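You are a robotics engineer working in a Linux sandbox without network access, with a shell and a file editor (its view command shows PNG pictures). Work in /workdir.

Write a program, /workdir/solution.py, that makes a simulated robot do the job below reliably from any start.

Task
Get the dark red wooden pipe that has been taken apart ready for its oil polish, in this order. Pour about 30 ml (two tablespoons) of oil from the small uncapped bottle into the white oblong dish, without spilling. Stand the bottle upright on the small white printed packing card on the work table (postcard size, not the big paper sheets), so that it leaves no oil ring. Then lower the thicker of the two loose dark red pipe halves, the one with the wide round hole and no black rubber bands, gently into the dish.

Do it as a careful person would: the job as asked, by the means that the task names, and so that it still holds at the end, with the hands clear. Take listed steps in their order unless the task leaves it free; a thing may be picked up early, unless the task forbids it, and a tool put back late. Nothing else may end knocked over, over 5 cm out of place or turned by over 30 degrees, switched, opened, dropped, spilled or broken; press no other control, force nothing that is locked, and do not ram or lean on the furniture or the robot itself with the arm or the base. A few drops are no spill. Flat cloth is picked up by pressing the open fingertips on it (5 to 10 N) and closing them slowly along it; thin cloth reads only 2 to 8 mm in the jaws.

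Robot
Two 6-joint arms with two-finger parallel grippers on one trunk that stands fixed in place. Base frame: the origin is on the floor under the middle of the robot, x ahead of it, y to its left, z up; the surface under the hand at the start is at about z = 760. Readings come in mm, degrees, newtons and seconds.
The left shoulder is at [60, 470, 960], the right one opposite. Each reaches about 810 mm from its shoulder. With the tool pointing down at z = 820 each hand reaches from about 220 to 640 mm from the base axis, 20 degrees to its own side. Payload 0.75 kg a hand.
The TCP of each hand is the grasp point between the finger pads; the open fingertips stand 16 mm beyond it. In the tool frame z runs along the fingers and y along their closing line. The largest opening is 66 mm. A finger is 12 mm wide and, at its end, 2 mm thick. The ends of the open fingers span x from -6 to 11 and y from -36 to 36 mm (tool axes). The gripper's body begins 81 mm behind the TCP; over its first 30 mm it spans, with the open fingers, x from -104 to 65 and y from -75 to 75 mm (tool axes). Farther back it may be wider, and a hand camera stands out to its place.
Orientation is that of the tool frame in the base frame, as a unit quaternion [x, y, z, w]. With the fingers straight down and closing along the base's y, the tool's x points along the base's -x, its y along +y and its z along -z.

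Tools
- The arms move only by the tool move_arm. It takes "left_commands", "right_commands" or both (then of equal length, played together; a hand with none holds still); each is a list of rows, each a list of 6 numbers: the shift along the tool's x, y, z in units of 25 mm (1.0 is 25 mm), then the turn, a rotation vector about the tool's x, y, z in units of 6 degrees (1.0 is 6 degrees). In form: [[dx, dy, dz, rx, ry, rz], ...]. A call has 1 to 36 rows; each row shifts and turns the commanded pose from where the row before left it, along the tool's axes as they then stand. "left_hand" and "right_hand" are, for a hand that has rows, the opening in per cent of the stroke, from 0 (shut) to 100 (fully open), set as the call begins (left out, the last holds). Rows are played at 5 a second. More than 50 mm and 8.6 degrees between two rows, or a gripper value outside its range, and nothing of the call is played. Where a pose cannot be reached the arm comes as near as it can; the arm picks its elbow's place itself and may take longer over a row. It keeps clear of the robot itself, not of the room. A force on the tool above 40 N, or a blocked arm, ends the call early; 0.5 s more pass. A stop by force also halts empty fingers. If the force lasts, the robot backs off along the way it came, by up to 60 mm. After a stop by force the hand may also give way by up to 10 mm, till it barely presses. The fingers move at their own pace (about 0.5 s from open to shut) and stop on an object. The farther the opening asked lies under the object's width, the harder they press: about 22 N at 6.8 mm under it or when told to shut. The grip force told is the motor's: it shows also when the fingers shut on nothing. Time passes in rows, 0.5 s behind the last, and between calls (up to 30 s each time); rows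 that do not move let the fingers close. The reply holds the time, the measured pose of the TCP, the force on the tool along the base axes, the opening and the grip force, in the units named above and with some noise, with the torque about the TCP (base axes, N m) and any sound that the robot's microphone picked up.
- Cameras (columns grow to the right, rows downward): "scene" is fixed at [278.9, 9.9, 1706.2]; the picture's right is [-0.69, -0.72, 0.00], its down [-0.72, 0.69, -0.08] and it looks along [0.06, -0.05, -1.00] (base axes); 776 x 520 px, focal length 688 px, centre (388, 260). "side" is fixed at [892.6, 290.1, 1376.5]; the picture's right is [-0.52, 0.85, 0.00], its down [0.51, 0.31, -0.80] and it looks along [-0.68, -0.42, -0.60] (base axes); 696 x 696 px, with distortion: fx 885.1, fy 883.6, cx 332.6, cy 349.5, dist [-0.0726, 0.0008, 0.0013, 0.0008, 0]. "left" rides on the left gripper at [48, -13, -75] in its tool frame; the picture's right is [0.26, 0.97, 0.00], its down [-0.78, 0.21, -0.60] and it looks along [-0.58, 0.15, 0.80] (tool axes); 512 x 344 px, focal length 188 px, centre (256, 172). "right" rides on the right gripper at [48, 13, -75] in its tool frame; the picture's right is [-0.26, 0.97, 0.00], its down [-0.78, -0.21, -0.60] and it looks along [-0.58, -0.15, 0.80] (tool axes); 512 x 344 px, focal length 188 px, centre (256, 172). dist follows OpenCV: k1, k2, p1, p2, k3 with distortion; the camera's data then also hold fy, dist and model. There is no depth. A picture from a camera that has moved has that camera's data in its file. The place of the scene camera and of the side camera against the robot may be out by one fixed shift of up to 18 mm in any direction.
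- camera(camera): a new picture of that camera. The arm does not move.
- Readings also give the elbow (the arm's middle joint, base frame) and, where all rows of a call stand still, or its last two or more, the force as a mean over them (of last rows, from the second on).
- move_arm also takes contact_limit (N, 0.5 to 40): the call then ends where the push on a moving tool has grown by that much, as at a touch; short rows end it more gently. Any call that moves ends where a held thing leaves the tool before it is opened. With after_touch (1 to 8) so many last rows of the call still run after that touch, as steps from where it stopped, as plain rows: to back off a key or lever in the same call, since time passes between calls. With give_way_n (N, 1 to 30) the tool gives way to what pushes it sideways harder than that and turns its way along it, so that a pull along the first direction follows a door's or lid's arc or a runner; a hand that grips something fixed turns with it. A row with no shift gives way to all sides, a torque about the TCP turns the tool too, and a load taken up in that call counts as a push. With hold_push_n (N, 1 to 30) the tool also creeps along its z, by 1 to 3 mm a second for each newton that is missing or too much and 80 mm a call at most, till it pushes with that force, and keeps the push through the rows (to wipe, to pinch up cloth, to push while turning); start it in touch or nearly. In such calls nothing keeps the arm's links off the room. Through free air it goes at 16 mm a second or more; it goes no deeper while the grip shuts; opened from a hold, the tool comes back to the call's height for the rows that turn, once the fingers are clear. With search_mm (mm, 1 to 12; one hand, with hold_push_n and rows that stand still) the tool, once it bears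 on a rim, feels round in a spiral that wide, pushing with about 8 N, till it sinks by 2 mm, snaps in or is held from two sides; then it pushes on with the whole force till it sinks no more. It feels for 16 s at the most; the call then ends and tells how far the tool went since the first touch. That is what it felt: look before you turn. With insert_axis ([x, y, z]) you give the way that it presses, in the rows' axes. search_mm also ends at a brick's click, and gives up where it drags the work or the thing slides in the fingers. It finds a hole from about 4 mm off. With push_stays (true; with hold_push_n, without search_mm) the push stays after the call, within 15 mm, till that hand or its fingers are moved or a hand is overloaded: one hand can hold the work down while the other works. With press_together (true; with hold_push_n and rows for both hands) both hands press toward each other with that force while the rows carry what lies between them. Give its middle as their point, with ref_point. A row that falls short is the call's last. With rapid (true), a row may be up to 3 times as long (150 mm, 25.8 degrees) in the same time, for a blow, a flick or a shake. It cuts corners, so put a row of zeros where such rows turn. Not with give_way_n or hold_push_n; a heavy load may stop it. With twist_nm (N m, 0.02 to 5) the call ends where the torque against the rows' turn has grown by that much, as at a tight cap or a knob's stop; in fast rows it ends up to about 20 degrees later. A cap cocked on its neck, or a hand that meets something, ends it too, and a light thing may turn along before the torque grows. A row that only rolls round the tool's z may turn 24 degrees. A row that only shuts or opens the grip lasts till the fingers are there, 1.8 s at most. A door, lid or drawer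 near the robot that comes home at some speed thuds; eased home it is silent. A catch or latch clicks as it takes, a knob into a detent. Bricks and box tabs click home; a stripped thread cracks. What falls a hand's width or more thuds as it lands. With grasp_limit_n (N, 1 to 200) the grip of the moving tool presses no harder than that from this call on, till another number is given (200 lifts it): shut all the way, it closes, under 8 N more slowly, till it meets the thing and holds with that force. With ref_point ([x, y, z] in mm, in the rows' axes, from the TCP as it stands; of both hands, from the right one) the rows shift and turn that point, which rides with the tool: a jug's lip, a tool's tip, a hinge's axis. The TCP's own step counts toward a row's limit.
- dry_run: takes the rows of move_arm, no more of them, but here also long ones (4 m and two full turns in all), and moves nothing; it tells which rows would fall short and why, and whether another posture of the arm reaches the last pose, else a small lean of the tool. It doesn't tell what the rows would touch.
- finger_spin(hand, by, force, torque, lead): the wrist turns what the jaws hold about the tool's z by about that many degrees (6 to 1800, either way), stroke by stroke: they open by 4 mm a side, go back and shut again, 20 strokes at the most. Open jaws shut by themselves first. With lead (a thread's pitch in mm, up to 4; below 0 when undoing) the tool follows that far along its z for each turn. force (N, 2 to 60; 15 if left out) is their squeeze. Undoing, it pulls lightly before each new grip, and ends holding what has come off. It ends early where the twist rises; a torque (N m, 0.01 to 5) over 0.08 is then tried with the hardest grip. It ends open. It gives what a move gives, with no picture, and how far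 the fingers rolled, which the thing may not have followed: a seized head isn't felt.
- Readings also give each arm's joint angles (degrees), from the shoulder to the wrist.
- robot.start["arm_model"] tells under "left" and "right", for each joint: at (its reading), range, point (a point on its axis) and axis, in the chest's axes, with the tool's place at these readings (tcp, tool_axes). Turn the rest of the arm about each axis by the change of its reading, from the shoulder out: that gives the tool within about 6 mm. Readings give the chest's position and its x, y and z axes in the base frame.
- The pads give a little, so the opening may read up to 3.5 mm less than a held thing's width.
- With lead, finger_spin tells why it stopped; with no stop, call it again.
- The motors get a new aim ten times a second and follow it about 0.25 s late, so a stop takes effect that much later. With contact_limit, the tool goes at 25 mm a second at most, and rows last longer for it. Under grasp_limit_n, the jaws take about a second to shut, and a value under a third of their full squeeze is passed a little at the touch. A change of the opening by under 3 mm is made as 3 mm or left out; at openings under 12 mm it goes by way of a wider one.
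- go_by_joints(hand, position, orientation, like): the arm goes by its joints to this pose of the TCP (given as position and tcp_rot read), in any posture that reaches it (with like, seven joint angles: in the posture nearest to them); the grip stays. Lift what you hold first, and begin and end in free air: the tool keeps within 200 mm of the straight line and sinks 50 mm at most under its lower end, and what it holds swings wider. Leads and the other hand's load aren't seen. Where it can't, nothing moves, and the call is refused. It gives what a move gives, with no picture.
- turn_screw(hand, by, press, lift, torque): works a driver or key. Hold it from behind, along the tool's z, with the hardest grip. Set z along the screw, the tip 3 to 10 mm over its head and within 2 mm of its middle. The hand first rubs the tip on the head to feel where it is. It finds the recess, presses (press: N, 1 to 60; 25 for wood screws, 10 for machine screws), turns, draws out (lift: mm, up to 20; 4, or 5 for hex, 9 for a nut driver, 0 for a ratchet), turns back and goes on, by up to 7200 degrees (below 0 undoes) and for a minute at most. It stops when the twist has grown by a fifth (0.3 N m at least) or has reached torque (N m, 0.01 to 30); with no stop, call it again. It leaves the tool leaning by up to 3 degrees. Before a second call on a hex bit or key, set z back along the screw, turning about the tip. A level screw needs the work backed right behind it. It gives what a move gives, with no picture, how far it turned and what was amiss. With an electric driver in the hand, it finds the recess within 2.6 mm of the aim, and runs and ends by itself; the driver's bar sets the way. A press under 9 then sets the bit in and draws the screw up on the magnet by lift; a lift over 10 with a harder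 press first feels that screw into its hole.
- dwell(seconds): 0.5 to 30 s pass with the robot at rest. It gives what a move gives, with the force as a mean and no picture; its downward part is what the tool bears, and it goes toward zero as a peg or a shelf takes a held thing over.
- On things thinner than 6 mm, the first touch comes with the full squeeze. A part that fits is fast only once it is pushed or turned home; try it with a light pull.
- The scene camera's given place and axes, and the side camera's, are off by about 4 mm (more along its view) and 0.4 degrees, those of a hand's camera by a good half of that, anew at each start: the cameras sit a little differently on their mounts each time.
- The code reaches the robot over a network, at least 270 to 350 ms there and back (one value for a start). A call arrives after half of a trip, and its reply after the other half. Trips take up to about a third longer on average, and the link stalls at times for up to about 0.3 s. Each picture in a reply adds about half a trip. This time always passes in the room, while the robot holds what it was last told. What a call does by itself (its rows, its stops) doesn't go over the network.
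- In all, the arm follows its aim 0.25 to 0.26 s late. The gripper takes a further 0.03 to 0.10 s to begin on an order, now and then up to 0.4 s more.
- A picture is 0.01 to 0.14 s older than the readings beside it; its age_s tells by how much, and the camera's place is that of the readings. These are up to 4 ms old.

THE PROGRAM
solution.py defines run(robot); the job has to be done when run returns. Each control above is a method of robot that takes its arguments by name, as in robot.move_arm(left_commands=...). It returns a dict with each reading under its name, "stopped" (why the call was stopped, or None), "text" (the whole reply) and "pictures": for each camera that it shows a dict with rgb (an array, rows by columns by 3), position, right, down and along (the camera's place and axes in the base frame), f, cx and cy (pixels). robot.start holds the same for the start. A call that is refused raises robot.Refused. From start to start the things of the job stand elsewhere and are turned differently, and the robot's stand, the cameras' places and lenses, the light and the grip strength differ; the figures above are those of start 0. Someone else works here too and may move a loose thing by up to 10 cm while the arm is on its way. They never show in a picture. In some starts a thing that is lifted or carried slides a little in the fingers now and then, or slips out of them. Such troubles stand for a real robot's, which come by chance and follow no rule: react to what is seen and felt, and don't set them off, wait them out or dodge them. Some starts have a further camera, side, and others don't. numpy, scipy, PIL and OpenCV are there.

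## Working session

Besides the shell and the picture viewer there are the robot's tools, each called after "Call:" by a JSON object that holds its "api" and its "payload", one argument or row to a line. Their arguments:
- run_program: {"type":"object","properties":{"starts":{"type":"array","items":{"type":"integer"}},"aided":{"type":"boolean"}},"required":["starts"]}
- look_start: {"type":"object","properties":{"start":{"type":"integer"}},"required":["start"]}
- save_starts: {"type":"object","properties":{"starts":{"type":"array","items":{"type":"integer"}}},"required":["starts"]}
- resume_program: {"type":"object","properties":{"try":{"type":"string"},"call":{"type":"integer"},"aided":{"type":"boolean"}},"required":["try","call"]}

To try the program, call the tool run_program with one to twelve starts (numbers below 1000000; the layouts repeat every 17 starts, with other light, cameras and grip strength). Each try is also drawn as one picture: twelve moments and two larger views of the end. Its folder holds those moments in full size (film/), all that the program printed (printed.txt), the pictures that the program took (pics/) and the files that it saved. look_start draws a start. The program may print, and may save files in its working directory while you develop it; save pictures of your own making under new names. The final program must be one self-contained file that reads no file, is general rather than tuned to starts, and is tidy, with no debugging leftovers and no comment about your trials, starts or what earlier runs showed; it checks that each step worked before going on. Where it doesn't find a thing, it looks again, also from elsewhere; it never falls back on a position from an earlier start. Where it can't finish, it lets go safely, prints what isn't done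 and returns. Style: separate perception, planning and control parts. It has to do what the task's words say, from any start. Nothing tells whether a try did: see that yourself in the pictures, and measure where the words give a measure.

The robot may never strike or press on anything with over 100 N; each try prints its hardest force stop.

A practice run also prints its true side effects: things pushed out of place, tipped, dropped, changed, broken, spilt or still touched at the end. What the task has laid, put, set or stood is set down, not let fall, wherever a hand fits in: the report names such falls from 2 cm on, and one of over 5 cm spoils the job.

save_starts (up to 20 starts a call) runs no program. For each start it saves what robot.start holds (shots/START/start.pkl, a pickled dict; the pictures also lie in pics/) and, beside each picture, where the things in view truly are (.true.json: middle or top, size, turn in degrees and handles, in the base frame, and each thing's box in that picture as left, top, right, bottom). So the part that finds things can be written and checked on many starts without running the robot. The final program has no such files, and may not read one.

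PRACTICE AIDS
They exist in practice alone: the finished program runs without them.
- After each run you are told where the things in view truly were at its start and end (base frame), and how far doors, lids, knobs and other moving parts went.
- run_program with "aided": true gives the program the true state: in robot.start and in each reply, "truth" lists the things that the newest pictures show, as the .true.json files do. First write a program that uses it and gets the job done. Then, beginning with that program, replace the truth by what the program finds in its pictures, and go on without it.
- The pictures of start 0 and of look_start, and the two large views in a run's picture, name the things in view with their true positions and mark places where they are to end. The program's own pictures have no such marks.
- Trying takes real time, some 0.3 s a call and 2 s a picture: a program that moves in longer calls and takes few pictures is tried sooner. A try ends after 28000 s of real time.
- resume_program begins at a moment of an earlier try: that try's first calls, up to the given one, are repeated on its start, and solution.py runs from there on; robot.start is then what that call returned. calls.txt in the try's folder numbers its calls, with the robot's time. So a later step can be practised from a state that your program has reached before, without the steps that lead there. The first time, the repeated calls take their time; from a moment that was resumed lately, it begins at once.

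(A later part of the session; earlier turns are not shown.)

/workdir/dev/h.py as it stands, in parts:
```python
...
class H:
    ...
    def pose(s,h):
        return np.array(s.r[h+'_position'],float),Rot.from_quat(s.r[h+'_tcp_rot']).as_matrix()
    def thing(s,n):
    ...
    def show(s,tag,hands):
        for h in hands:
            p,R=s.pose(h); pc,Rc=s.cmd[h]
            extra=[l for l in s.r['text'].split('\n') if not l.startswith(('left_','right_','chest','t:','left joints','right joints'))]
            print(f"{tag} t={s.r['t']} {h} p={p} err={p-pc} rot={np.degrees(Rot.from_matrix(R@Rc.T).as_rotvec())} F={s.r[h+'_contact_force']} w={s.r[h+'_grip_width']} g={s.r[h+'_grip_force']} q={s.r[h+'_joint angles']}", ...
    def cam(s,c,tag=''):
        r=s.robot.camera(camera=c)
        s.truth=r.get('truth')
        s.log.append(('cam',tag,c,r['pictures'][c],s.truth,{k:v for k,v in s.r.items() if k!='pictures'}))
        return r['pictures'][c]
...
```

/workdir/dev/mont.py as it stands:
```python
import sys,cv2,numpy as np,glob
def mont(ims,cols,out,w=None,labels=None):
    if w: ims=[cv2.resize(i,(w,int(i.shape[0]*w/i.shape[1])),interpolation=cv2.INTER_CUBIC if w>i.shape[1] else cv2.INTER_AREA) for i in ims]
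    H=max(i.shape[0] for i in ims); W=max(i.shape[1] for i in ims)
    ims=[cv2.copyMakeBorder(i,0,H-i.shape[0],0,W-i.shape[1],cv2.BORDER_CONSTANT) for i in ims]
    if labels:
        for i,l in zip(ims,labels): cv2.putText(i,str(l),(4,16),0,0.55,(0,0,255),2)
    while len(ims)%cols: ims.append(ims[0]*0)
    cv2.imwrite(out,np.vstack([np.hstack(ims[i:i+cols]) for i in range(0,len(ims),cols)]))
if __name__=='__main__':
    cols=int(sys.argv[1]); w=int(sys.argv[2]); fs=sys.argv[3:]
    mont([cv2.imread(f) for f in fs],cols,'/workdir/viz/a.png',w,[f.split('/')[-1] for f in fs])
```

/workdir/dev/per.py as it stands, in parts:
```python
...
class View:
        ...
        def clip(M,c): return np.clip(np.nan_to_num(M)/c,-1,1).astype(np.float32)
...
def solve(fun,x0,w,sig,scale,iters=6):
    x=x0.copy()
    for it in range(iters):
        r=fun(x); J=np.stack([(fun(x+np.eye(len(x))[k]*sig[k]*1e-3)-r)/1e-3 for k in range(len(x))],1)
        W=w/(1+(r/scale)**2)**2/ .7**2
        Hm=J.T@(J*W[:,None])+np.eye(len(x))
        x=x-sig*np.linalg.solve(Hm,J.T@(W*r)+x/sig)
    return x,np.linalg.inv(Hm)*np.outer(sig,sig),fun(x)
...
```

```bash
cd /workdir; mkdir -p src; cat > src/a_base.py <<'EOF'
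"""Oil a wooden pipe: pour 30 ml into the dish, stand the bottle on the card, lay the pipe bowl in the dish.

The file has three parts. Perception fits the known shapes of the things to the pictures, and with
them the errors of the arms' joint readings. Planning picks grips, spots and paths that keep clear
of everything. Control moves the arms, and checks each step before it goes on.
Lengths are in mm, angles in radians, places in the robot's base frame.
"""
import itertools
from collections import namedtuple

import cv2
import numpy as np
from scipy import ndimage
from scipy.spatial.transform import Rotation

DEG = np.pi / 180
UP = np.array([0.0, 0.0, 1.0])
HANDS = ("left", "right")

OIL_WANTED = 30.0          # ml
PUDDLE_DEPTH = 2.2         # the depth to which the oil spreads on a flat floor
TABLE_Z = 760.0

DISH_HALF = (112.0, 55.0)
DISH_FLOOR_HALF = (100.0, 43.5)
DISH_FLOOR_Z, DISH_RIM_Z = 4.0, 17.0
CARD_HALF = (63.5, 38.0)
CARD_Z = 1.3
BOTTLE_RADIUS, BOTTLE_HEIGHT, SHOULDER_Z = 23.0, 123.0, 90.0
OIL_RADIUS, OIL_BOTTOM_Z = 21.8, 2.0
RING_RADIUS, RING_Z, LIP_RADIUS = 12.0, 107.5, 10.0
BOWL_HALF = (22.5, 13.0)   # a wedge, tall at its -x end, where the hole is
BOWL_TALL, BOWL_LOW = 35.0, 22.0
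HOLE_X, HOLE_RADIUS = -8.0, 7.5


class Failure(Exception):
    """A step that cannot be done or did not work."""


def unit(v):
    v = np.asarray(v, float)
    return v / np.maximum(np.linalg.norm(v, axis=-1, keepdims=True), 1e-12)


def turn(rotvec):
    return cv2.Rodrigues(np.asarray(rotvec, float))[0]


def yawed(angle):
    return turn(UP * angle)


def rotvec(matrix):
    return Rotation.from_matrix(matrix).as_rotvec()


class Pose(namedtuple("Pose", "p R")):
    """A place and an orientation; the columns of R are the frame's axes."""

    def apply(self, points):
        return np.asarray(points, float) @ self.R.T + self.p

    def inverse(self):
        return Pose(-self.R.T @ self.p, self.R.T)

    def __matmul__(self, other):
        return Pose(self.apply(other.p), self.R @ other.R)

    def shifted(self, by):
        return Pose(self.p + by, self.R)


def nudge(six):
    return Pose(np.asarray(six[:3], float), turn(six[3:]))


def read_pose(reading, hand):
    return Pose(np.array(reading[hand + "_position"], float),
                Rotation.from_quat(reading[hand + "_tcp_rot"]).as_matrix())


class Chain:
    """The kinematics of one arm."""

    def __init__(self, start, hand):
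        model = start["arm_model"][hand]
        chest = Pose(np.array(start["chest position"], float), np.array(start["chest axes"], float).T)
        limits = np.radians(model["range"])
        self.hand = hand
        self.moving = np.flatnonzero(limits[:, 1] > limits[:, 0])
        self.limits = limits[self.moving]
        self.zero = np.radians(model["at"])[self.moving]
        self.points = chest.apply(np.array(model["point"])[self.moving])
        self.axes = unit(np.array(model["axis"])[self.moving] @ chest.R.T)
        self.tool = Pose(chest.apply(model["tcp"]),
                         Rotation.from_matrix(chest.R @ np.array(model["tool_axes"]).T).as_matrix())
        self.shoulder = self.points[1]

    def read(self, reading):
        return np.radians(reading[self.hand + "_joint angles"])[self.moving]

    def links(self, q):
        """The tool's pose, and a point and the direction of each joint's axis."""
        pose, points, axes = Pose(np.zeros(3), np.eye(3)), [], []
        for point, axis, angle in zip(self.points, self.axes, q - self.zero):
            points.append(pose.apply(point))
            axes.append(pose.R @ axis)
            step = turn(axis * angle)
            pose = pose @ Pose(point - step @ point, step)
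        return pose @ self.tool, np.array(points), np.array(axes)

    def pose(self, q):
        return self.links(q)[0]
EOF
cat > src/b_perception.py <<'EOF'


# ======================================================================================
# Perception
# ======================================================================================

# An edge is seen in a colour channel, as a step down towards its outer side or as a line of some
# width; "full" is the contrast that counts as certain. Each part of a shape is checked by itself.
Look = namedtuple("Look", "channel sign width full")
Edge = namedtuple("Edge", "points along outward look part")

RIM_LINE = Look("light", 1, 2.4, 0.03)
CARD_STEP = Look("light", 1, 0, 0.02)
PRINTED_LINE = Look("light", -1, 1.0, 0.03)
WOOD_STEP = Look("green", -1, 0, 0.25)
RING_LINE = Look("bright_red", -1, 3.2, 0.25)
OIL_STEP = Look("yellow", 1, 0, 0.25)


def straight_edge(a, b, outward, look, part, spacing):
    a, b = np.array(a, float), np.array(b, float)
    count = max(2, int(np.linalg.norm(b - a) / spacing))
    points = a + np.outer((np.arange(count) + 0.5) / count, b - a)
    return Edge(points, np.tile(unit(b - a), (count, 1)), np.tile(unit(outward), (count, 1)), look, part)


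def round_edge(centre, radius, angles, look, part):
    outward = np.column_stack([np.cos(angles), np.sin(angles), 0 * angles])
    return Edge(centre + radius * outward, np.cross(UP, outward), outward, look, part)


def rectangle_edges(half, corner, z, look, part, middle=(0, 0)):
    edges = []
    for k in range(4):
        out, run = half[k % 2], half[1 - k % 2] - corner
        side = Pose(np.array([*middle, z], float), yawed(k * np.pi / 2))
        edges.append(straight_edge(*side.apply([[out, -run, 0], [out, run, 0]]), side.R[:, 0], look,
                                   part and f"{part} {k}", 5))
    return edges


def dish_edges(eye):
    edges = rectangle_edges((DISH_HALF[0] - 2.7, DISH_HALF[1] - 3.0), 13, DISH_RIM_Z, RIM_LINE, "side")
    for edge in edges:
        bulge = 1.2 * (1 - np.linspace(-1, 1, len(edge.points)) ** 2)
        edge.points[:] += bulge[:, None] * edge.outward
    return edges


def card_edges(eye):
    return rectangle_edges(CARD_HALF, 1, CARD_Z, CARD_STEP, "side")


def bowl_corners():
    return np.array([[sx * BOWL_HALF[0], sy * BOWL_HALF[1], top * (BOWL_LOW if sx > 0 else BOWL_TALL)]
                     for sx in (-1, 1) for sy in (-1, 1) for top in (0, 1)])


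def bowl_top(x, y):
    z = (BOWL_TALL + BOWL_LOW) / 2 - (BOWL_TALL - BOWL_LOW) * x / (2 * BOWL_HALF[0])
    return np.column_stack(np.broadcast_arrays(x, y, z))


def bowl_edges(eye):
    """The wedge's outline as seen from the eye, and the rim of its hole."""
    corners = bowl_corners()
    faces = [(0, 1, 3, 2), (4, 6, 7, 5), (0, 4, 5, 1), (2, 3, 7, 6), (0, 2, 6, 4), (1, 5, 7, 3)]
    normals = [unit(np.cross(corners[f[1]] - corners[f[0]], corners[f[2]] - corners[f[1]])) for f in faces]
    facing = [normal @ (eye - corners[face[0]]) > 0 for face, normal in zip(faces, normals)]
    edges = []
    for i, j in itertools.combinations(range(6), 2):
        ends = sorted(set(faces[i]) & set(faces[j]))
        if len(ends) == 2 and facing[i] != facing[j]:
            edges.append(straight_edge(*corners[ends], normals[i] + normals[j], WOOD_STEP, "outline", 3))
    if normals[5] @ unit(eye - corners[1]) > 0.4:
        hole = round_edge([HOLE_X, 0, 0], HOLE_RADIUS, np.arange(14) * np.pi / 7, WOOD_STEP, "hole")
        edges.append(hole._replace(points=bowl_top(hole.points[:, 0], hole.points[:, 1])))
    return edges


def bottle_edges(eye):
    """The black ring on the neck and, from the side, the outline of the oil under the label."""
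    edges = [round_edge(UP * RING_Z, RING_RADIUS, np.arange(28) * np.pi / 14, RING_LINE, "ring")]
    distance, bearing = np.hypot(*eye[:2]), np.arctan2(eye[1], eye[0])
    if distance > max(1.5 * OIL_RADIUS, 0.5 * eye[2]):
        half = np.arccos(OIL_RADIUS / distance)
        foot = round_edge(UP * OIL_BOTTOM_Z, OIL_RADIUS, bearing + np.linspace(-0.9, 0.9, 14) * half, OIL_STEP, "oil")
        edges.append(foot._replace(outward=unit(foot.outward - UP)))
        for angle in (bearing - half, bearing + half):
            out = yawed(angle)[:, 0]
            edges.append(straight_edge(OIL_RADIUS * out + 4 * UP, OIL_RADIUS * out + 18 * UP, out, OIL_STEP, "oil", 2))
    return edges


SHAPES = {"dish": dish_edges, "card": card_edges, "bowl": bowl_edges, "bottle": bottle_edges}


def finger_corners(opening, side):
    sections = [(17, -7, 8, 4), (-35, -20, 20, 22), (-81, -32, 32, 34)]
    return np.array([[x, side * (opening / 2 + y), z] for z, low, high, thick in sections
                     for x in (low, high) for y in (0, thick)], float)


class Picture:
    """One picture with its lens, the camera's place as told, and its colour channels."""

    def __init__(self, camera, data):
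        self.camera = camera
        self.told = Pose(np.array(data["position"], float), Rotation.from_matrix(
            np.column_stack([data["right"], data["down"], data["along"]])).as_matrix())
        self.focal = np.array([data["f"], data.get("fy", data["f"])], float)
        self.centre = np.array([data["cx"], data["cy"]], float) - 0.5
        self.distortion = data.get("dist")
        rgb = data["rgb"].astype(np.float32)
        red, green, blue = np.moveaxis(np.log(rgb + 12), 2, 0)
        self.channels = {"light": np.log(rgb.mean(2) + 12), "bright_red": red, "green": green,
                         "red": red - green, "yellow": (red + green) / 2 - blue}
        light = self.channels["light"]
        black = (light < np.percentile(light, 90) - 0.85) & (self.channels["red"] < 0.15) & (self.channels["yellow"] < 0.2)
        black = cv2.morphologyEx(black.astype(np.uint8), cv2.MORPH_OPEN, np.ones((9, 9), np.uint8))
        self.blocked = cv2.dilate(black, np.ones((5, 5), np.uint8)).astype(np.float32)

    def project(self, eye, points):
        local = (np.asarray(points, float) - eye.p) @ eye.R
        x, y = np.moveaxis(local[..., :2] / np.maximum(local[..., 2:], 1e-2), -1, 0)
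        if self.distortion is not None:
            k1, k2, p1, p2, k3 = self.distortion
            rr = np.minimum(x * x + y * y, 3.0)
            gain = 1 + rr * (k1 + rr * (k2 + rr * k3))
            x, y = (x * gain + 2 * p1 * x * y + p2 * (rr + 2 * x * x),
                    y * gain + p1 * (rr + 2 * y * y) + 2 * p2 * x * y)
        return np.stack([x, y], -1) * self.focal + self.centre

    def sample(self, image, pixels):
        """The values of a channel (or any image of this size) at the pixels; NaN outside."""
        image = self.channels[image] if isinstance(image, str) else image
        grid = np.clip(pixels, -1e4, 1e4).reshape(len(pixels), -1, 2).astype(np.float32)
        values = cv2.remap(image, grid, None, cv2.INTER_LINEAR, borderMode=cv2.BORDER_CONSTANT, borderValue=np.nan)
        return values.reshape(pixels.shape[:-1])

    def shadow(self, eye, corners):
        """The mask of the pixels that a convex body covers."""
        mask = np.zeros(self.blocked.shape, np.float32)
        ahead = corners[(corners - eye.p) @ eye.R[:, 2] > 3]
        if len(ahead) > 2:
            hull = cv2.convexHull(np.clip(self.project(eye, ahead), -5000, 5000).astype(np.int32))
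            cv2.fillConvexPoly(mask, hull, 1.0)
        return mask

    def edge_peaks(self, eye, edge, reach):
        """Looks across an edge: each point's pixel, its normal, and the peaks' strengths and places."""
        pixels = self.project(eye, edge.points)
        along = unit(self.project(eye, edge.points + edge.along) - pixels)
        normals = along[:, ::-1] * [1, -1]
        scale = ((self.project(eye, edge.points + edge.outward) - pixels) * normals).sum(1)
        normals = normals * np.where(scale < 0, -1, 1)[:, None]
        offsets = np.arange(-2 * reach - 20, 2 * reach + 21) / 2
        grid = (pixels[:, None, None] + offsets[:, None, None] * normals[:, None, None]
                + np.array([-1.0, 0.0, 1.0])[:, None] * along[:, None, None])
        profile = edge.look.sign * self.sample(edge.look.channel, grid).mean(2)
        if edge.look.width:
            smooth = ndimage.gaussian_filter1d(profile, 1.2, axis=1, truncate=2.5)
            size = self.focal[0] / np.maximum((edge.points - eye.p) @ eye.R[:, 2], 20)
            size = size if edge.look is RING_LINE else np.abs(scale)
            gap = np.clip(np.round(2 * edge.look.width * size), 3, 16).astype(int)[:, None]
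            index = np.arange(len(offsets))
            rises = [smooth - np.take_along_axis(smooth, np.clip(index + way * gap, 0, index[-1]), 1) for way in (-1, 1)]
            least = np.minimum(*rises)
            response = 0.7 * least + 0.15 * (rises[0] + rises[1]) * (least > 0)
        else:
            response = -4 * ndimage.gaussian_filter1d(profile, 1.8, axis=1, order=1, truncate=3)
        response = np.nan_to_num(response)
        before, here, after = response[:, 19:-21], response[:, 20:-20], response[:, 21:-19]
        strength = np.clip(1.2 * here / edge.look.full - 0.2, 0, 1) * (here >= before) * (here > after)
        fine = np.clip(0.5 * (before - after) / np.minimum(before - 2 * here + after, -1e-9), -1, 1)
        return pixels, normals, strength, offsets[20:-20] + fine / 2


def best_shift(strength, slopes, reach):
    """The whitened change of state that puts the most edge points on peaks, by an annealed random search."""
    random = np.random.default_rng(0)
    left, sizes, right = np.linalg.svd(slopes, full_matrices=False)
    spreads = sizes / np.sqrt(len(slopes))
    keep = spreads > 0.1
    if not keep.any():
        return np.zeros(slopes.shape[1])
    basis, spreads = (left * sizes)[:, keep], spreads[keep]
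    tolerance = max(2.0, 0.5 * spreads[0])
    tries = np.vstack([0 * spreads, 1.2 * random.standard_normal((6000, keep.sum()))])
    for _ in range(7):
        steps = np.arange(-int(2 * tolerance), int(2 * tolerance) + 1) / (2 * tolerance)
        reward = ndimage.grey_dilation(strength, structure=-steps[None] ** 2, mode="constant")
        reward = np.pad(reward, ((0, 0), (1, 1))).astype(np.float32)
        index = np.clip(np.rint(2 * (tries @ basis.T + reach)).astype(int) + 1, 0, reward.shape[1] - 1)
        scores = reward[np.arange(len(slopes)), index].sum(1) - 0.5 * (tries ** 2).sum(1)
        best = tries[np.argsort(-scores)[:100]]
        tolerance = max(1.5, 0.65 * tolerance)
        jitter = random.standard_normal((2500, keep.sum())) * np.minimum(0.5, 0.5 * tolerance / spreads)
        tries = np.vstack([best, np.repeat(best, 25, axis=0) + jitter])
    return best[0] @ right[keep]


class World:
    """A Kalman filter over the things' places and the errors of the joints' readings and of the cameras."""

    JOINT_ERRORS = np.array([0.9, 1.4, 2.0, 2.8, 2.8, 2.4]) * DEG
    JOINT_PLAY = np.array([0.05, 0.08, 0.08, 0.15, 0.15, 0.2]) * DEG

    def __init__(self, start, chains):
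        self.chains = chains
        spreads = {"table": [3.0], "scene": [10.0] * 3 + [0.4 * DEG] * 3}
        for hand in HANDS:
            spreads[hand] = self.JOINT_ERRORS
            spreads[hand + " mount"] = [1.8] * 3 + [0.25 * DEG] * 3
        for name in SHAPES:
            spreads[name] = [1.0] * 3
            spreads[name + " in hand"] = [1.0] * 6
        ends = np.cumsum([len(s) for s in spreads.values()])
        self.slot = {key: np.arange(end - len(s), end) for (key, s), end in zip(spreads.items(), ends)}
        self.x = np.zeros(ends[-1])
        self.cov = np.diag(np.concatenate(list(spreads.values())) ** 2)
        self.placed = set()
        self.held = {}
        self.reading = start
        self.mounts = {hand: read_pose(start, hand).inverse() @ Picture(hand, start["pictures"][hand]).told
                       for hand in HANDS}
        for hand in HANDS:
            slopes = self._slopes(lambda x: self.tool(hand, x).p, self.x, [hand])
            self.cov = np.linalg.inv(np.linalg.inv(self.cov) + slopes.T @ slopes / 7.0 ** 2)

    @property
    def table(self):
        return TABLE_Z + self.x[self.slot["table"]][0]

    def joint_errors(self, hand):
        return self.x[self.slot[hand]]

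    def opening(self, hand):
        return self.reading[hand + "_grip_width"]

    def tool(self, hand, x=None, read=None):
        """Where the tool truly is."""
        x, chain = self.x if x is None else x, self.chains[hand]
        q = chain.read(self.reading)
        return chain.pose(q + x[self.slot[hand]]) @ chain.pose(q).inverse() @ (read or read_pose(self.reading, hand))

    def eye(self, picture, x=None):
        """Where the camera truly was."""
        x, camera = self.x if x is None else x, picture.camera
        if camera not in HANDS:
            return picture.told @ nudge(x[self.slot[camera]])
        return self.tool(camera, x, picture.told) @ nudge(x[self.slot[camera + " mount"]])

    def in_hand(self, name, x=None):
        return self.held[name][1] @ nudge((self.x if x is None else x)[self.slot[name + " in hand"]])

    def pose(self, name, x=None):
        x = self.x if x is None else x
        if name in self.held:
            return self.tool(self.held[name][0], x) @ self.in_hand(name, x)
        px, py, yaw = x[self.slot[name]]
        floor = TABLE_Z + x[self.slot["table"]][0] + self.floors.get(name, 0.0)
        return Pose(np.array([px, py, floor]), yawed(yaw))

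    floors = {}

    def _reset(self, key, values, spreads):
        slot = self.slot[key]
        self.x[slot] = values
        self.cov[slot, :] = self.cov[:, slot] = 0
        self.loosen(key, spreads)

    def loosen(self, key, spreads):
        self.cov[self.slot[key], self.slot[key]] += np.square(spreads)

    def place(self, name, x, y, yaw, floor=0.0, spread=15.0):
        self.held.pop(name, None)
        self.placed.add(name)
        self.floors = {**self.floors, name: floor}
        self._reset(name, [x, y, yaw], [spread, spread, 4 * DEG])

    def take(self, name, hand):
        self.held[name] = (hand, self.tool(hand).inverse() @ self.pose(name))
        self._reset(name + " in hand", 0, [0.5] * 3 + [0.3 * DEG] * 3)

    def release(self, name, floor):
        pose = self.pose(name)
        self.place(name, *pose.p[:2], np.arctan2(pose.R[1, 0], pose.R[0, 0]), floor, spread=4.0)

    def _slopes(self, function, x, keys):
        value = function(x)
        slopes = np.zeros((len(value), len(x)))
        for i in np.concatenate([self.slot[key] for key in keys]):
            step = np.zeros(len(x))
            step[i] = 1e-4
            slopes[:, i] = (function(x + step) - value) / 1e-4
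        return slopes

    def bottle_corners(self, x=None):
        angles = np.arange(12) * np.pi / 6
        rounds = [(BOTTLE_RADIUS, 0), (BOTTLE_RADIUS, SHOULDER_Z), (RING_RADIUS, BOTTLE_HEIGHT)]
        return self.pose("bottle", x).apply(np.vstack([round_edge(UP * z, r + 1, angles, None, "").points for r, z in rounds]))

    def hidden(self, picture, name, x=None):
        """The mask of the pixels where the named thing may be hidden."""
        eye, mask = self.eye(picture, x), picture.blocked.copy() * (name != "bottle" or picture.camera not in HANDS)
        if picture.camera in HANDS:
            tool = self.tool(picture.camera, x)
            for side in (-1, 1):
                mask += picture.shadow(eye, tool.apply(finger_corners(self.opening(picture.camera), side)))
        if name in ("dish", "card"):
            if "bottle" in self.placed:
                mask += picture.shadow(eye, self.bottle_corners(x))
            if "bowl" in self.placed:
                mask += picture.shadow(eye, self.pose("bowl", x).apply(bowl_corners()))
        return mask

    def _survey(self, picture, names, x, reach, root):
        """The visible edge points of the things at state x, the peaks near them, and their slopes."""
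        eye, found = self.eye(picture, x), []
        for name in names:
            pose, hidden = self.pose(name, x), self.hidden(picture, name, x)
            for edge in SHAPES[name](pose.inverse().apply(eye.p)):
                visible = picture.sample(hidden, picture.project(eye, pose.apply(edge.points))) < 0.5
                if visible.any():
                    found.append((name, edge._replace(points=edge.points[visible], along=edge.along[visible],
                                                      outward=edge.outward[visible])))
        if not found:
            return None

        def pixels_at(state):
            poses, camera = {name: self.pose(name, state) for name in names}, self.eye(picture, state)
            return picture.project(camera, np.vstack([poses[name].apply(edge.points) for name, edge in found])).ravel()

        keys = ["table", picture.camera] + [picture.camera + " mount"] * (picture.camera in HANDS)
        for name in names:
            keys += [name + " in hand", self.held[name][0]] if name in self.held else [name]
        slopes = (self._slopes(pixels_at, x, keys) @ root).reshape(-1, 2, len(x))
        if reach is None:
            reach = int(np.clip(3 * np.percentile(np.linalg.norm(slopes, axis=2), 90), 5, 60))
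        peaks = []
        for name, edge in found:
            pose = self.pose(name, x)
            peaks.append(picture.edge_peaks(eye, edge._replace(
                points=pose.apply(edge.points), along=edge.along @ pose.R.T, outward=edge.outward @ pose.R.T), reach))
        pixels, normals, strength, places = (np.vstack(column) for column in zip(*peaks))
        parts = [(name, edge.part) for name, edge in found for _ in edge.points]
        self.debug = (pixels, normals)
        return np.einsum("ij,ijk->ik", normals, slopes), strength, places, parts, reach

    def _fit(self, picture, names):
        """The state that fits the picture best, its covariance, and which edge points it explains."""
        root = np.linalg.cholesky(self.cov)
        z = np.zeros(len(self.x))
        for reach in (None, 6, 3, 2):
            survey = self._survey(picture, names, self.x + root @ z, reach, root)
            if survey is None:
                return self.x, self.cov, [], []
            slopes, strength, places, parts, used = survey
            if reach is None:
                z = best_shift(strength, slopes, used)
                continue
            rows, change = np.arange(len(slopes)), np.zeros(len(z))
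            for _ in range(4):
                misses = places - (slopes @ change)[:, None]
                nearest = (strength / (1 + (misses / (0.4 * reach)) ** 2)).argmax(1)
                miss = misses[rows, nearest]
                weights = strength[rows, nearest] / (1 + (miss / (0.5 * reach)) ** 2) ** 2
                information = slopes.T @ (slopes * weights[:, None]) + np.eye(len(z))
                change += np.linalg.solve(information, slopes.T @ (weights * miss) - z - change)
            z = z + change
        explained = (strength[rows, nearest] > 0.25) & (np.abs(miss) < 1.3)
        self.debug = self.debug + (explained, miss, z)
        return self.x + root @ z, root @ np.linalg.inv(information) @ root.T, parts, explained

    @staticmethod
    def _verdict(name, parts, explained):
        """True: the thing is where it is thought to be. False: it is not. None: too little of it is in view."""
        hits = {}
        for (owner, part), hit in zip(parts, explained):
            if owner == name:
                hits.setdefault(part, []).append(hit)
        shown = {part: np.mean(values) for part, values in hits.items() if len(values) >= 8}
        if not shown:
            return None
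        if name in ("dish", "card"):
            ways = [[share for part, share in shown.items() if int(part[-1]) % 2 == way] for way in (0, 1)]
            if any(shares and max(shares) < 0.4 for shares in ways):
                return False
            return True if all(ways) else None
        return min(shown.values()) > 0.3 and max(shown.values()) > 0.55

    def observe(self, picture, names):
        """Takes in a picture of the named things, and gives the verdict on each."""
        if picture.camera in HANDS:
            self.loosen(picture.camera, self.JOINT_PLAY)
        verdicts, names = {}, [name for name in names if name in self.placed]
        while names:
            x, cov, parts, explained = self._fit(picture, names)
            verdicts.update({name: self._verdict(name, parts, explained) for name in names})
            if all(verdicts[name] is not False for name in names):
                if any(verdicts[name] for name in names):
                    self.x, self.cov = x, (cov + cov.T) / 2
                break
            names = [name for name in names if verdicts[name] is not False]
        return verdicts
EOF
cat > dev/t4.py <<'EOF'
import sys,pickle,time; sys.path.insert(0,'/workdir/dev')
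exec(open('/workdir/src/a_base.py').read()+open('/workdir/src/b_perception.py').read())
from mont import mont
np.set_printoptions(precision=1,suppress=True,linewidth=170)
NAMES={'dish':'oblong dish','card':'packing card','bowl':'padauk pipe bowl','bottle':'bottle of mineral oil'}
def draw(w,pic,data,z=2):
    im=cv2.resize(data['rgb'][:,:,::-1],None,fx=z,fy=z,interpolation=cv2.INTER_CUBIC)
    if len(w.debug)>2:
        for u,g in zip(w.debug[0],w.debug[2]): cv2.circle(im,tuple(np.rint((u+.5)*z*8-4).astype(int)),8,(0,200,0) if g else (0,0,255),-1,cv2.LINE_AA,3)
    if pic.camera in HANDS:
        for s in(-1,1):
            m=pic.shadow(w.eye(pic),w.tool(pic.camera).apply(finger_corners(w.opening(pic.camera),s)))
            for c in cv2.findContours(m.astype(np.uint8),0,1)[0]: cv2.polylines(im,[c*z],True,(255,0,255),1)
    return im
if __name__=='__main__':
  for run in sys.argv[1:]:
    st=pickle.load(open(f"/workdir/shots/{run.split('start')[1]}/start.pkl",'rb'))
    L=pickle.load(open(f'/workdir/runs/{run}/log.pkl','rb')); cs=[l for l in L if l[0]=='cam']
    w=World(st,{h:Chain(st,h) for h in HANDS}); truth={t['name']:t for t in cs[0][4]}
    for n,k in NAMES.items(): w.place(n,*truth[k]['centre'][:2],truth[k]['yaw']*DEG)
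    ims=[]
    for l in cs:
        w.reading=l[5]; pic=Picture(l[2],l[3]); t0=time.time()
        v=w.observe(pic,list(SHAPES))
        print(l[2],''.join({True:'+',False:'X',None:'.'}[v[n]] for n in SHAPES),len(w.debug)>2 and (int(w.debug[2].sum()),len(w.debug[2]),round(float(np.linalg.norm(w.debug[4])),1)),np.degrees(w.x[w.slot[l[2]]]) if l[2]!='scene' else '',np.array([w.pose(n).p[:2]-truth[k]['centre'][:2] for n,k in NAMES.items()]).ravel(),round(w.table,1),round(time.time()-t0,1))
        ims.append(draw(w,pic,l[3]))
    pickle.dump((w,ims),open('/tmp/w.pkl','wb'))
    for i,im in enumerate(ims): cv2.imwrite(f'/workdir/viz/f{i}.png',im)
EOF
python3 dev/t4.py 004_start15 004_start5 004_start0
```

```text
scene +++X (254, 290, 1.7)  [-3.4 -1.3 -3.1 -1.9 -4.  -1.7  7.6  4.3] 761.3 0.5
right +++X (169, 200, 2.0) [ 0.  -0.5  0.2  1.7 -1.4 -2.7] [ 0.3  0.3  0.3 -0.1 -0.4  0.1 10.4  5.8] 761.6 0.3
right +++. (221, 240, 1.4) [ 0.  -0.5  0.3  1.6 -1.6 -2.9] [ 0.7  1.7  0.8  1.5  0.2  1.6 10.8  7.3] 761.8 0.3
right +++. (222, 241, 1.5) [ 0.  -1.1  1.3  1.6 -2.2 -3. ] [ 0.3  0.9  0.4  0.7 -0.2  0.9 10.4  6.6] 761.6 0.3
right +++X (202, 266, 2.7) [-0.  -0.6  0.8  1.5 -2.6 -3.3] [ 3.5  3.2  4.1  3.2  3.   2.8 14.3  8.9] 759.3 0.3
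right +... (52, 65, 1.6) [-0.3 -0.3  0.6  1.5 -2.4 -3.6] [ 4.6  2.3  5.6  2.3  4.   1.6 15.7  8. ] 759.1 0.2
right X... (44, 74, 1.2) [-0.3 -0.3  0.6  1.5 -2.4 -3.6] [ 4.6  2.3  5.6  2.3  4.   1.6 15.7  8. ] 759.1 0.3
right ++.X (130, 185, 1.0) [-0.3 -0.2  0.5  1.6 -2.4 -3.6] [ 4.6  1.9  5.7  2.   4.1  1.2 15.8  7.6] 758.8 0.3
right +.+. (86, 120, 1.7) [-0.3  0.1  0.5  1.5 -2.4 -3.6] [ 4.8  1.5  6.   1.6  4.2  0.7 16.   7.3] 758.6 0.3
right X... (47, 71, 1.0) [-0.3  0.1  0.5  1.5 -2.4 -3.6] [ 4.8  1.5  6.   1.6  4.2  0.7 16.   7.3] 758.6 0.2
right +++. (153, 172, 6.4) [-0.1 -0.7  0.3  1.6 -2.9 -3.2] [ 3.6 -0.5  4.7 -0.5  3.1 -1.1 14.4  5.2] 760.3 0.3
right +++X (209, 246, 6.8) [-0.1 -1.   1.3  1.6 -2.3 -3.4] [ 2.7 -2.1  3.8 -2.   2.2 -2.6 13.5  3.5] 761.3 0.3
left .++X (194, 238, 2.2) [-0.5 -0.6  0.7  3.4 -1.9  0.8] [ 3.9 -2.9  4.7 -2.9  3.5 -3.1 14.4  2.8] 761.2 0.3
left +++. (191, 213, 1.8) [-0.5 -0.7  0.9  3.1 -2.3  0.7] [ 4.7 -3.2  5.3 -3.3  4.3 -3.5 14.9  2.5] 761.1 0.3
left ++X. (125, 156, 0.8) [-0.6 -0.6  0.7  3.  -2.2  0.7] [ 5.1 -3.5  5.5 -3.6  4.7 -3.7 15.2  2.4] 761.2 0.3
left ++.X (140, 182, 1.1) [-0.5 -0.6  0.6  3.  -2.2  0.7] [ 5.4 -3.5  5.7 -3.6  4.9 -3.7 15.1  2.3] 761.1 0.3
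left ++.X (121, 188, 1.1) [-0.6 -0.4  0.3  2.9 -2.   0.5] [ 6.1 -3.8  6.2 -4.   5.7 -3.9 15.3  2. ] 761.3 0.3
left ++.. (154, 174, 1.1) [-0.6 -0.4  0.4  3.1 -2.2  0.5] [ 6.3 -3.9  6.3 -4.2  5.9 -3.9 15.3  1.9] 760.9 0.3
left .++X (183, 229, 0.5) [-0.6 -0.5  0.5  3.1 -2.2  0.5] [ 6.2 -3.9  6.2 -4.3  5.8 -3.9 15.2  1.8] 760.8 0.4
left +.+X (107, 180, 1.8) [-0.6 -0.4  0.2  3.2 -2.   0.3] [ 6.6 -4.1  6.4 -4.5  6.3 -4.  15.5  1.7] 760.8 0.3
left +.+X (94, 165, 1.3) [-0.6 -0.4  0.2  3.4 -1.9  0.2] [ 6.4 -4.   6.3 -4.3  6.  -3.9 15.4  1.8] 760.7 0.3
left +++. (191, 230, 1.6) [-0.6 -0.3 -0.   3.2 -1.8  0. ] [ 6.5 -3.9  6.3 -4.3  6.1 -3.8 15.4  1.9] 760.6 0.4
left .++X (175, 238, 1.4) [-0.5 -0.2  0.   3.1 -1.9  0.3] [ 6.5 -3.7  6.3 -4.1  6.1 -3.7 15.4  2. ] 760.0 0.4
left +.+. (98, 131, 0.8) [-0.5 -0.2 -0.   3.2 -1.9  0.2] [ 6.4 -3.6  6.2 -4.   6.  -3.6 15.3  2.1] 760.0 0.3
scene ++XX (213, 290, 1.8)  [-6.4  1.7 -6.3  1.4 -0.1 -5.3 16.  -4.1] 760.3 0.3
right ++XX (148, 196, 1.8) [ 0.8  0.3 -0.5 -2.3  1.9  0.3] [-4.1 -1.1 -3.9 -1.3  2.2 -8.  18.1 -6.1] 759.8 0.3
right ++XX (158, 244, 0.9) [ 0.9  0.4 -0.5 -2.4  1.9  0.4] [-4.  -1.5 -4.  -1.6  2.2 -8.3 18.  -6.3] 759.8 0.3
right ++X. (146, 219, 1.7) [ 0.7  1.1 -1.9 -2.4  2.5  0.2] [-2.1  0.6 -1.9  0.7  4.1 -6.5 20.1 -4.2] 760.0 0.3
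right ++XX (150, 238, 1.6) [ 0.6  0.9 -1.3 -2.2  2.3  0. ] [-1.5  0.  -1.1  0.3  4.6 -7.2 20.9 -4.9] 759.8 0.3
right +... (45, 58, 1.0) [ 0.5  0.8 -1.3 -2.3  2.3 -0.2] [-1.1 -0.1 -0.5  0.1  5.  -7.5 21.5 -5.1] 760.2 0.2
right X... (48, 73, 1.0) [ 0.5  0.8 -1.3 -2.3  2.3 -0.2] [-1.1 -0.1 -0.5  0.1  5.  -7.5 21.5 -5.1] 760.2 0.2
right ++.X (122, 157, 1.5) [ 0.5  0.8 -1.2 -2.2  2.4  0. ] [-1.2 -0.8 -0.5 -0.6  4.9 -8.2 21.5 -5.9] 761.2 0.3
right +.X. (59, 78, 2.1) [ 0.2  1.  -1.1 -1.9  2.  -0.6] [-0.3 -0.7  0.7 -0.4  5.8 -8.2 22.8 -6. ] 760.5 0.2
right +... (33, 43, 1.1) [ 0.2  0.9 -1.  -1.9  1.9 -0.6] [ 0.2 -0.6  1.4 -0.3  6.4 -8.2 23.5 -6.1] 760.1 0.2
right ..X. (38, 71, 1.2) [ 0.2  0.9 -1.  -1.9  1.9 -0.6] [ 0.2 -0.6  1.4 -0.3  6.4 -8.2 23.5 -6.1] 760.1 0.2
right X... (2, 4, 0.3) [ 0.2  0.9 -1.  -1.9  1.9 -0.6] [ 0.2 -0.6  1.4 -0.3  6.4 -8.2 23.5 -6.1] 760.1 0.4
left +.XX (96, 193, 1.8) [-0.9  0.6 -0.4  1.6  1.8 -0.2] [-0.6 -0.1  0.8  0.1  5.5 -8.  23.  -5.9] 760.1 0.3
left ++X. (117, 203, 1.2) [-0.9  0.5 -0.1  1.6  1.9 -0.1] [-0.1 -0.4  1.  -0.3  6.  -8.2 23.2 -6.2] 760.0 0.3
left ++X. (116, 192, 2.1) [-1.1  0.4 -0.2  1.7  2.3  0. ] [-1.3  0.4  0.1  0.5  4.8 -7.6 22.4 -5.7] 759.6 0.3
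left ++X. (123, 212, 1.6) [-1.   0.2 -0.1  1.8  2.5  0.2] [-3.   1.6 -1.1  1.8  3.2 -6.7 21.3 -4.6] 759.8 0.3
left ++.X (103, 148, 1.4) [-1.2  0.3 -0.   1.9  2.4 -0.2] [-2.7  1.5 -1.1  1.6  3.4 -6.6 21.5 -4.5] 759.5 0.3
left ++.X (105, 134, 1.1) [-1.2  0.3 -0.1  2.   2.4 -0.3] [-2.9  1.7 -1.2  1.8  3.2 -6.5 21.4 -4.4] 759.6 0.3
left +.XX (103, 195, 0.6) [-1.3  0.3 -0.1  2.   2.4 -0.4] [-2.8  1.6 -1.   1.7  3.3 -6.6 21.6 -4.5] 759.7 0.3
left ..XX (46, 167, 1.9) [-1.3  0.3 -0.1  2.   2.4 -0.4] [-2.8  1.6 -1.   1.7  3.3 -6.6 21.6 -4.5] 759.7 0.4
left ..XX (57, 146, 3.1) [-1.3  0.3 -0.1  2.   2.4 -0.4] [-2.8  1.6 -1.   1.7  3.3 -6.6 21.6 -4.5] 759.7 0.4
left ++X. (124, 217, 1.8) [-1.3  0.1  0.3  2.   2.4 -0.2] [-3.3  1.9 -1.4  2.   2.8 -6.4 21.2 -4.3] 758.8 0.4
left .+XX (76, 205, 0.8) [-1.3  0.1  0.2  2.1  2.5 -0.2] [-3.5  2.  -1.5  2.   2.7 -6.4 21.1 -4.2] 758.8 0.4
left +.X. (47, 144, 2.4) [-1.3  0.3  0.2  2.4  2.2 -0.5] [-3.7  2.1 -1.7  2.1  2.4 -6.2 21.  -4.1] 758.5 0.3
scene ++++ (274, 290, 1.6)  [-1.2 -2.2 -1.1 -2.3  0.5 -2.1 -0.6 -2.7] 761.1 0.5
right ++X+ (175, 209, 3.1) [-1.2 -0.1 -0.2  3.9  0.7 -1.8] [-4.4 -0.9 -4.5 -1.2 -3.2 -0.6 -4.3 -1.1] 760.5 0.5
right +++. (204, 246, 1.5) [-1.2 -0.1 -0.2  4.   0.5 -1.7] [-3.7 -1.2 -3.8 -1.3 -2.7 -0.8 -3.6 -1.1] 760.7 0.5
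right +++. (207, 246, 0.7) [-1.2 -0.1 -0.1  4.   0.5 -1.7] [-3.5 -1.2 -3.5 -1.1 -2.6 -0.8 -3.5 -1. ] 760.7 0.4
right +++. (213, 240, 2.3) [-1.3  0.3 -0.5  3.6  0.3 -2.2] [-1.1 -0.7 -0.7 -0.7 -0.2 -0.6 -0.7 -0.7] 759.3 0.3
right +... (69, 70, 0.9) [-1.2  0.2 -0.3  3.6  0.2 -2.2] [-1.1 -0.2 -0.9 -0.1 -0.3 -0.  -1.  -0. ] 759.3 0.3
right +... (64, 82, 1.0) [-1.2  0.2 -0.5  3.5  0.2 -2.2] [-0.9 -0.2 -0.7 -0.1 -0.1  0.  -0.8  0. ] 759.3 0.3
right ++.+ (155, 176, 2.0) [-1.2  0.2 -0.3  3.6  0.2 -2.1] [ 0.  -0.3  0.3 -0.2  0.9 -0.2  0.1 -0.1] 758.7 0.4
right X... (5, 5, 0.1) [-1.2  0.2 -0.3  3.6  0.2 -2.1] [ 0.  -0.3  0.3 -0.2  0.9 -0.2  0.1 -0.1] 758.7 0.6
right X... (6, 18, 0.4) [-1.2  0.2 -0.3  3.6  0.2 -2.1] [ 0.  -0.3  0.3 -0.2  0.9 -0.2  0.1 -0.1] 758.7 0.3
right +.++ (190, 210, 1.2) [-1.1  0.3 -0.2  3.7  0.1 -2.1] [ 0.3 -0.1  0.6  0.   1.   0.   0.3  0. ] 758.4 0.3
right +++. (175, 199, 0.9) [-1.1  0.2 -0.1  3.7  0.2 -2.1] [ 0.5 -0.3  0.8 -0.2  1.2 -0.3  0.5 -0.3] 758.4 0.3
left +++. (182, 213, 1.6) [-0.8  0.1 -0.1  1.1  1.5  0.7] [ 0.7 -0.6  0.9 -0.5  1.3 -0.4  0.5 -0.5] 758.1 0.3
left +.+. (140, 186, 1.4) [-0.9  0.1 -0.1  1.   1.4  0.7] [ 0.3 -0.3  0.6 -0.3  1.  -0.2  0.3 -0.3] 757.9 0.3
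left +.+X (150, 170, 1.4) [-0.9 -0.1 -0.   0.9  1.5  0.8] [ 0.   0.   0.4  0.   0.6  0.   0.1 -0.1] 757.9 0.3
left ++++ (180, 231, 1.5) [-0.8 -0.3  0.4  0.9  1.5  0.9] [-1.2  1.1 -0.6  1.1 -0.5  0.9 -0.7  0.7] 758.2 0.3
left ++.+ (177, 199, 1.9) [-0.9 -0.4  0.6  1.1  1.5  1.1] [-1.7  1.4 -0.7  1.2 -1.1  0.9 -1.   0.7] 757.9 0.3
left ++.. (139, 150, 1.4) [-0.9 -0.3  0.5  1.1  1.3  1.1] [-1.9  1.5 -0.9  1.3 -1.3  1.  -1.1  0.7] 758.1 0.3
left +++. (185, 213, 1.2) [-0.9 -0.3  0.5  1.1  1.3  0.9] [-1.9  1.5 -0.8  1.2 -1.3  0.9 -1.   0.6] 758.2 0.3
left ..+X (117, 182, 1.5) [-0.9 -0.4  0.5  1.1  1.4  0.8] [-2.1  1.7 -1.   1.4 -1.5  1.1 -1.2  0.7] 758.1 0.3
left ..+X (104, 162, 1.4) [-0.9 -0.5  0.5  1.3  1.6  0.7] [-2.3  1.8 -1.1  1.5 -1.7  1.2 -1.3  0.8] 758.2 0.3
left +++. (191, 218, 2.8) [-1.1 -0.4  0.5  1.2  1.8  0.7] [-3.6  3.  -2.1  2.5 -3.   2.  -2.2  1.6] 758.4 0.4
left X+++ (171, 183, 1.6) [-1.1 -0.3  0.5  1.1  1.7  0.9] [-3.6  3.  -2.1  2.6 -3.   2.  -2.2  1.6] 758.1 0.6
left +.+. (107, 157, 1.4) [-1.  -0.3  0.3  1.1  1.7  1. ] [-3.8  3.1 -2.2  2.7 -3.2  2.2 -2.4  1.7] 758.2 0.3
```

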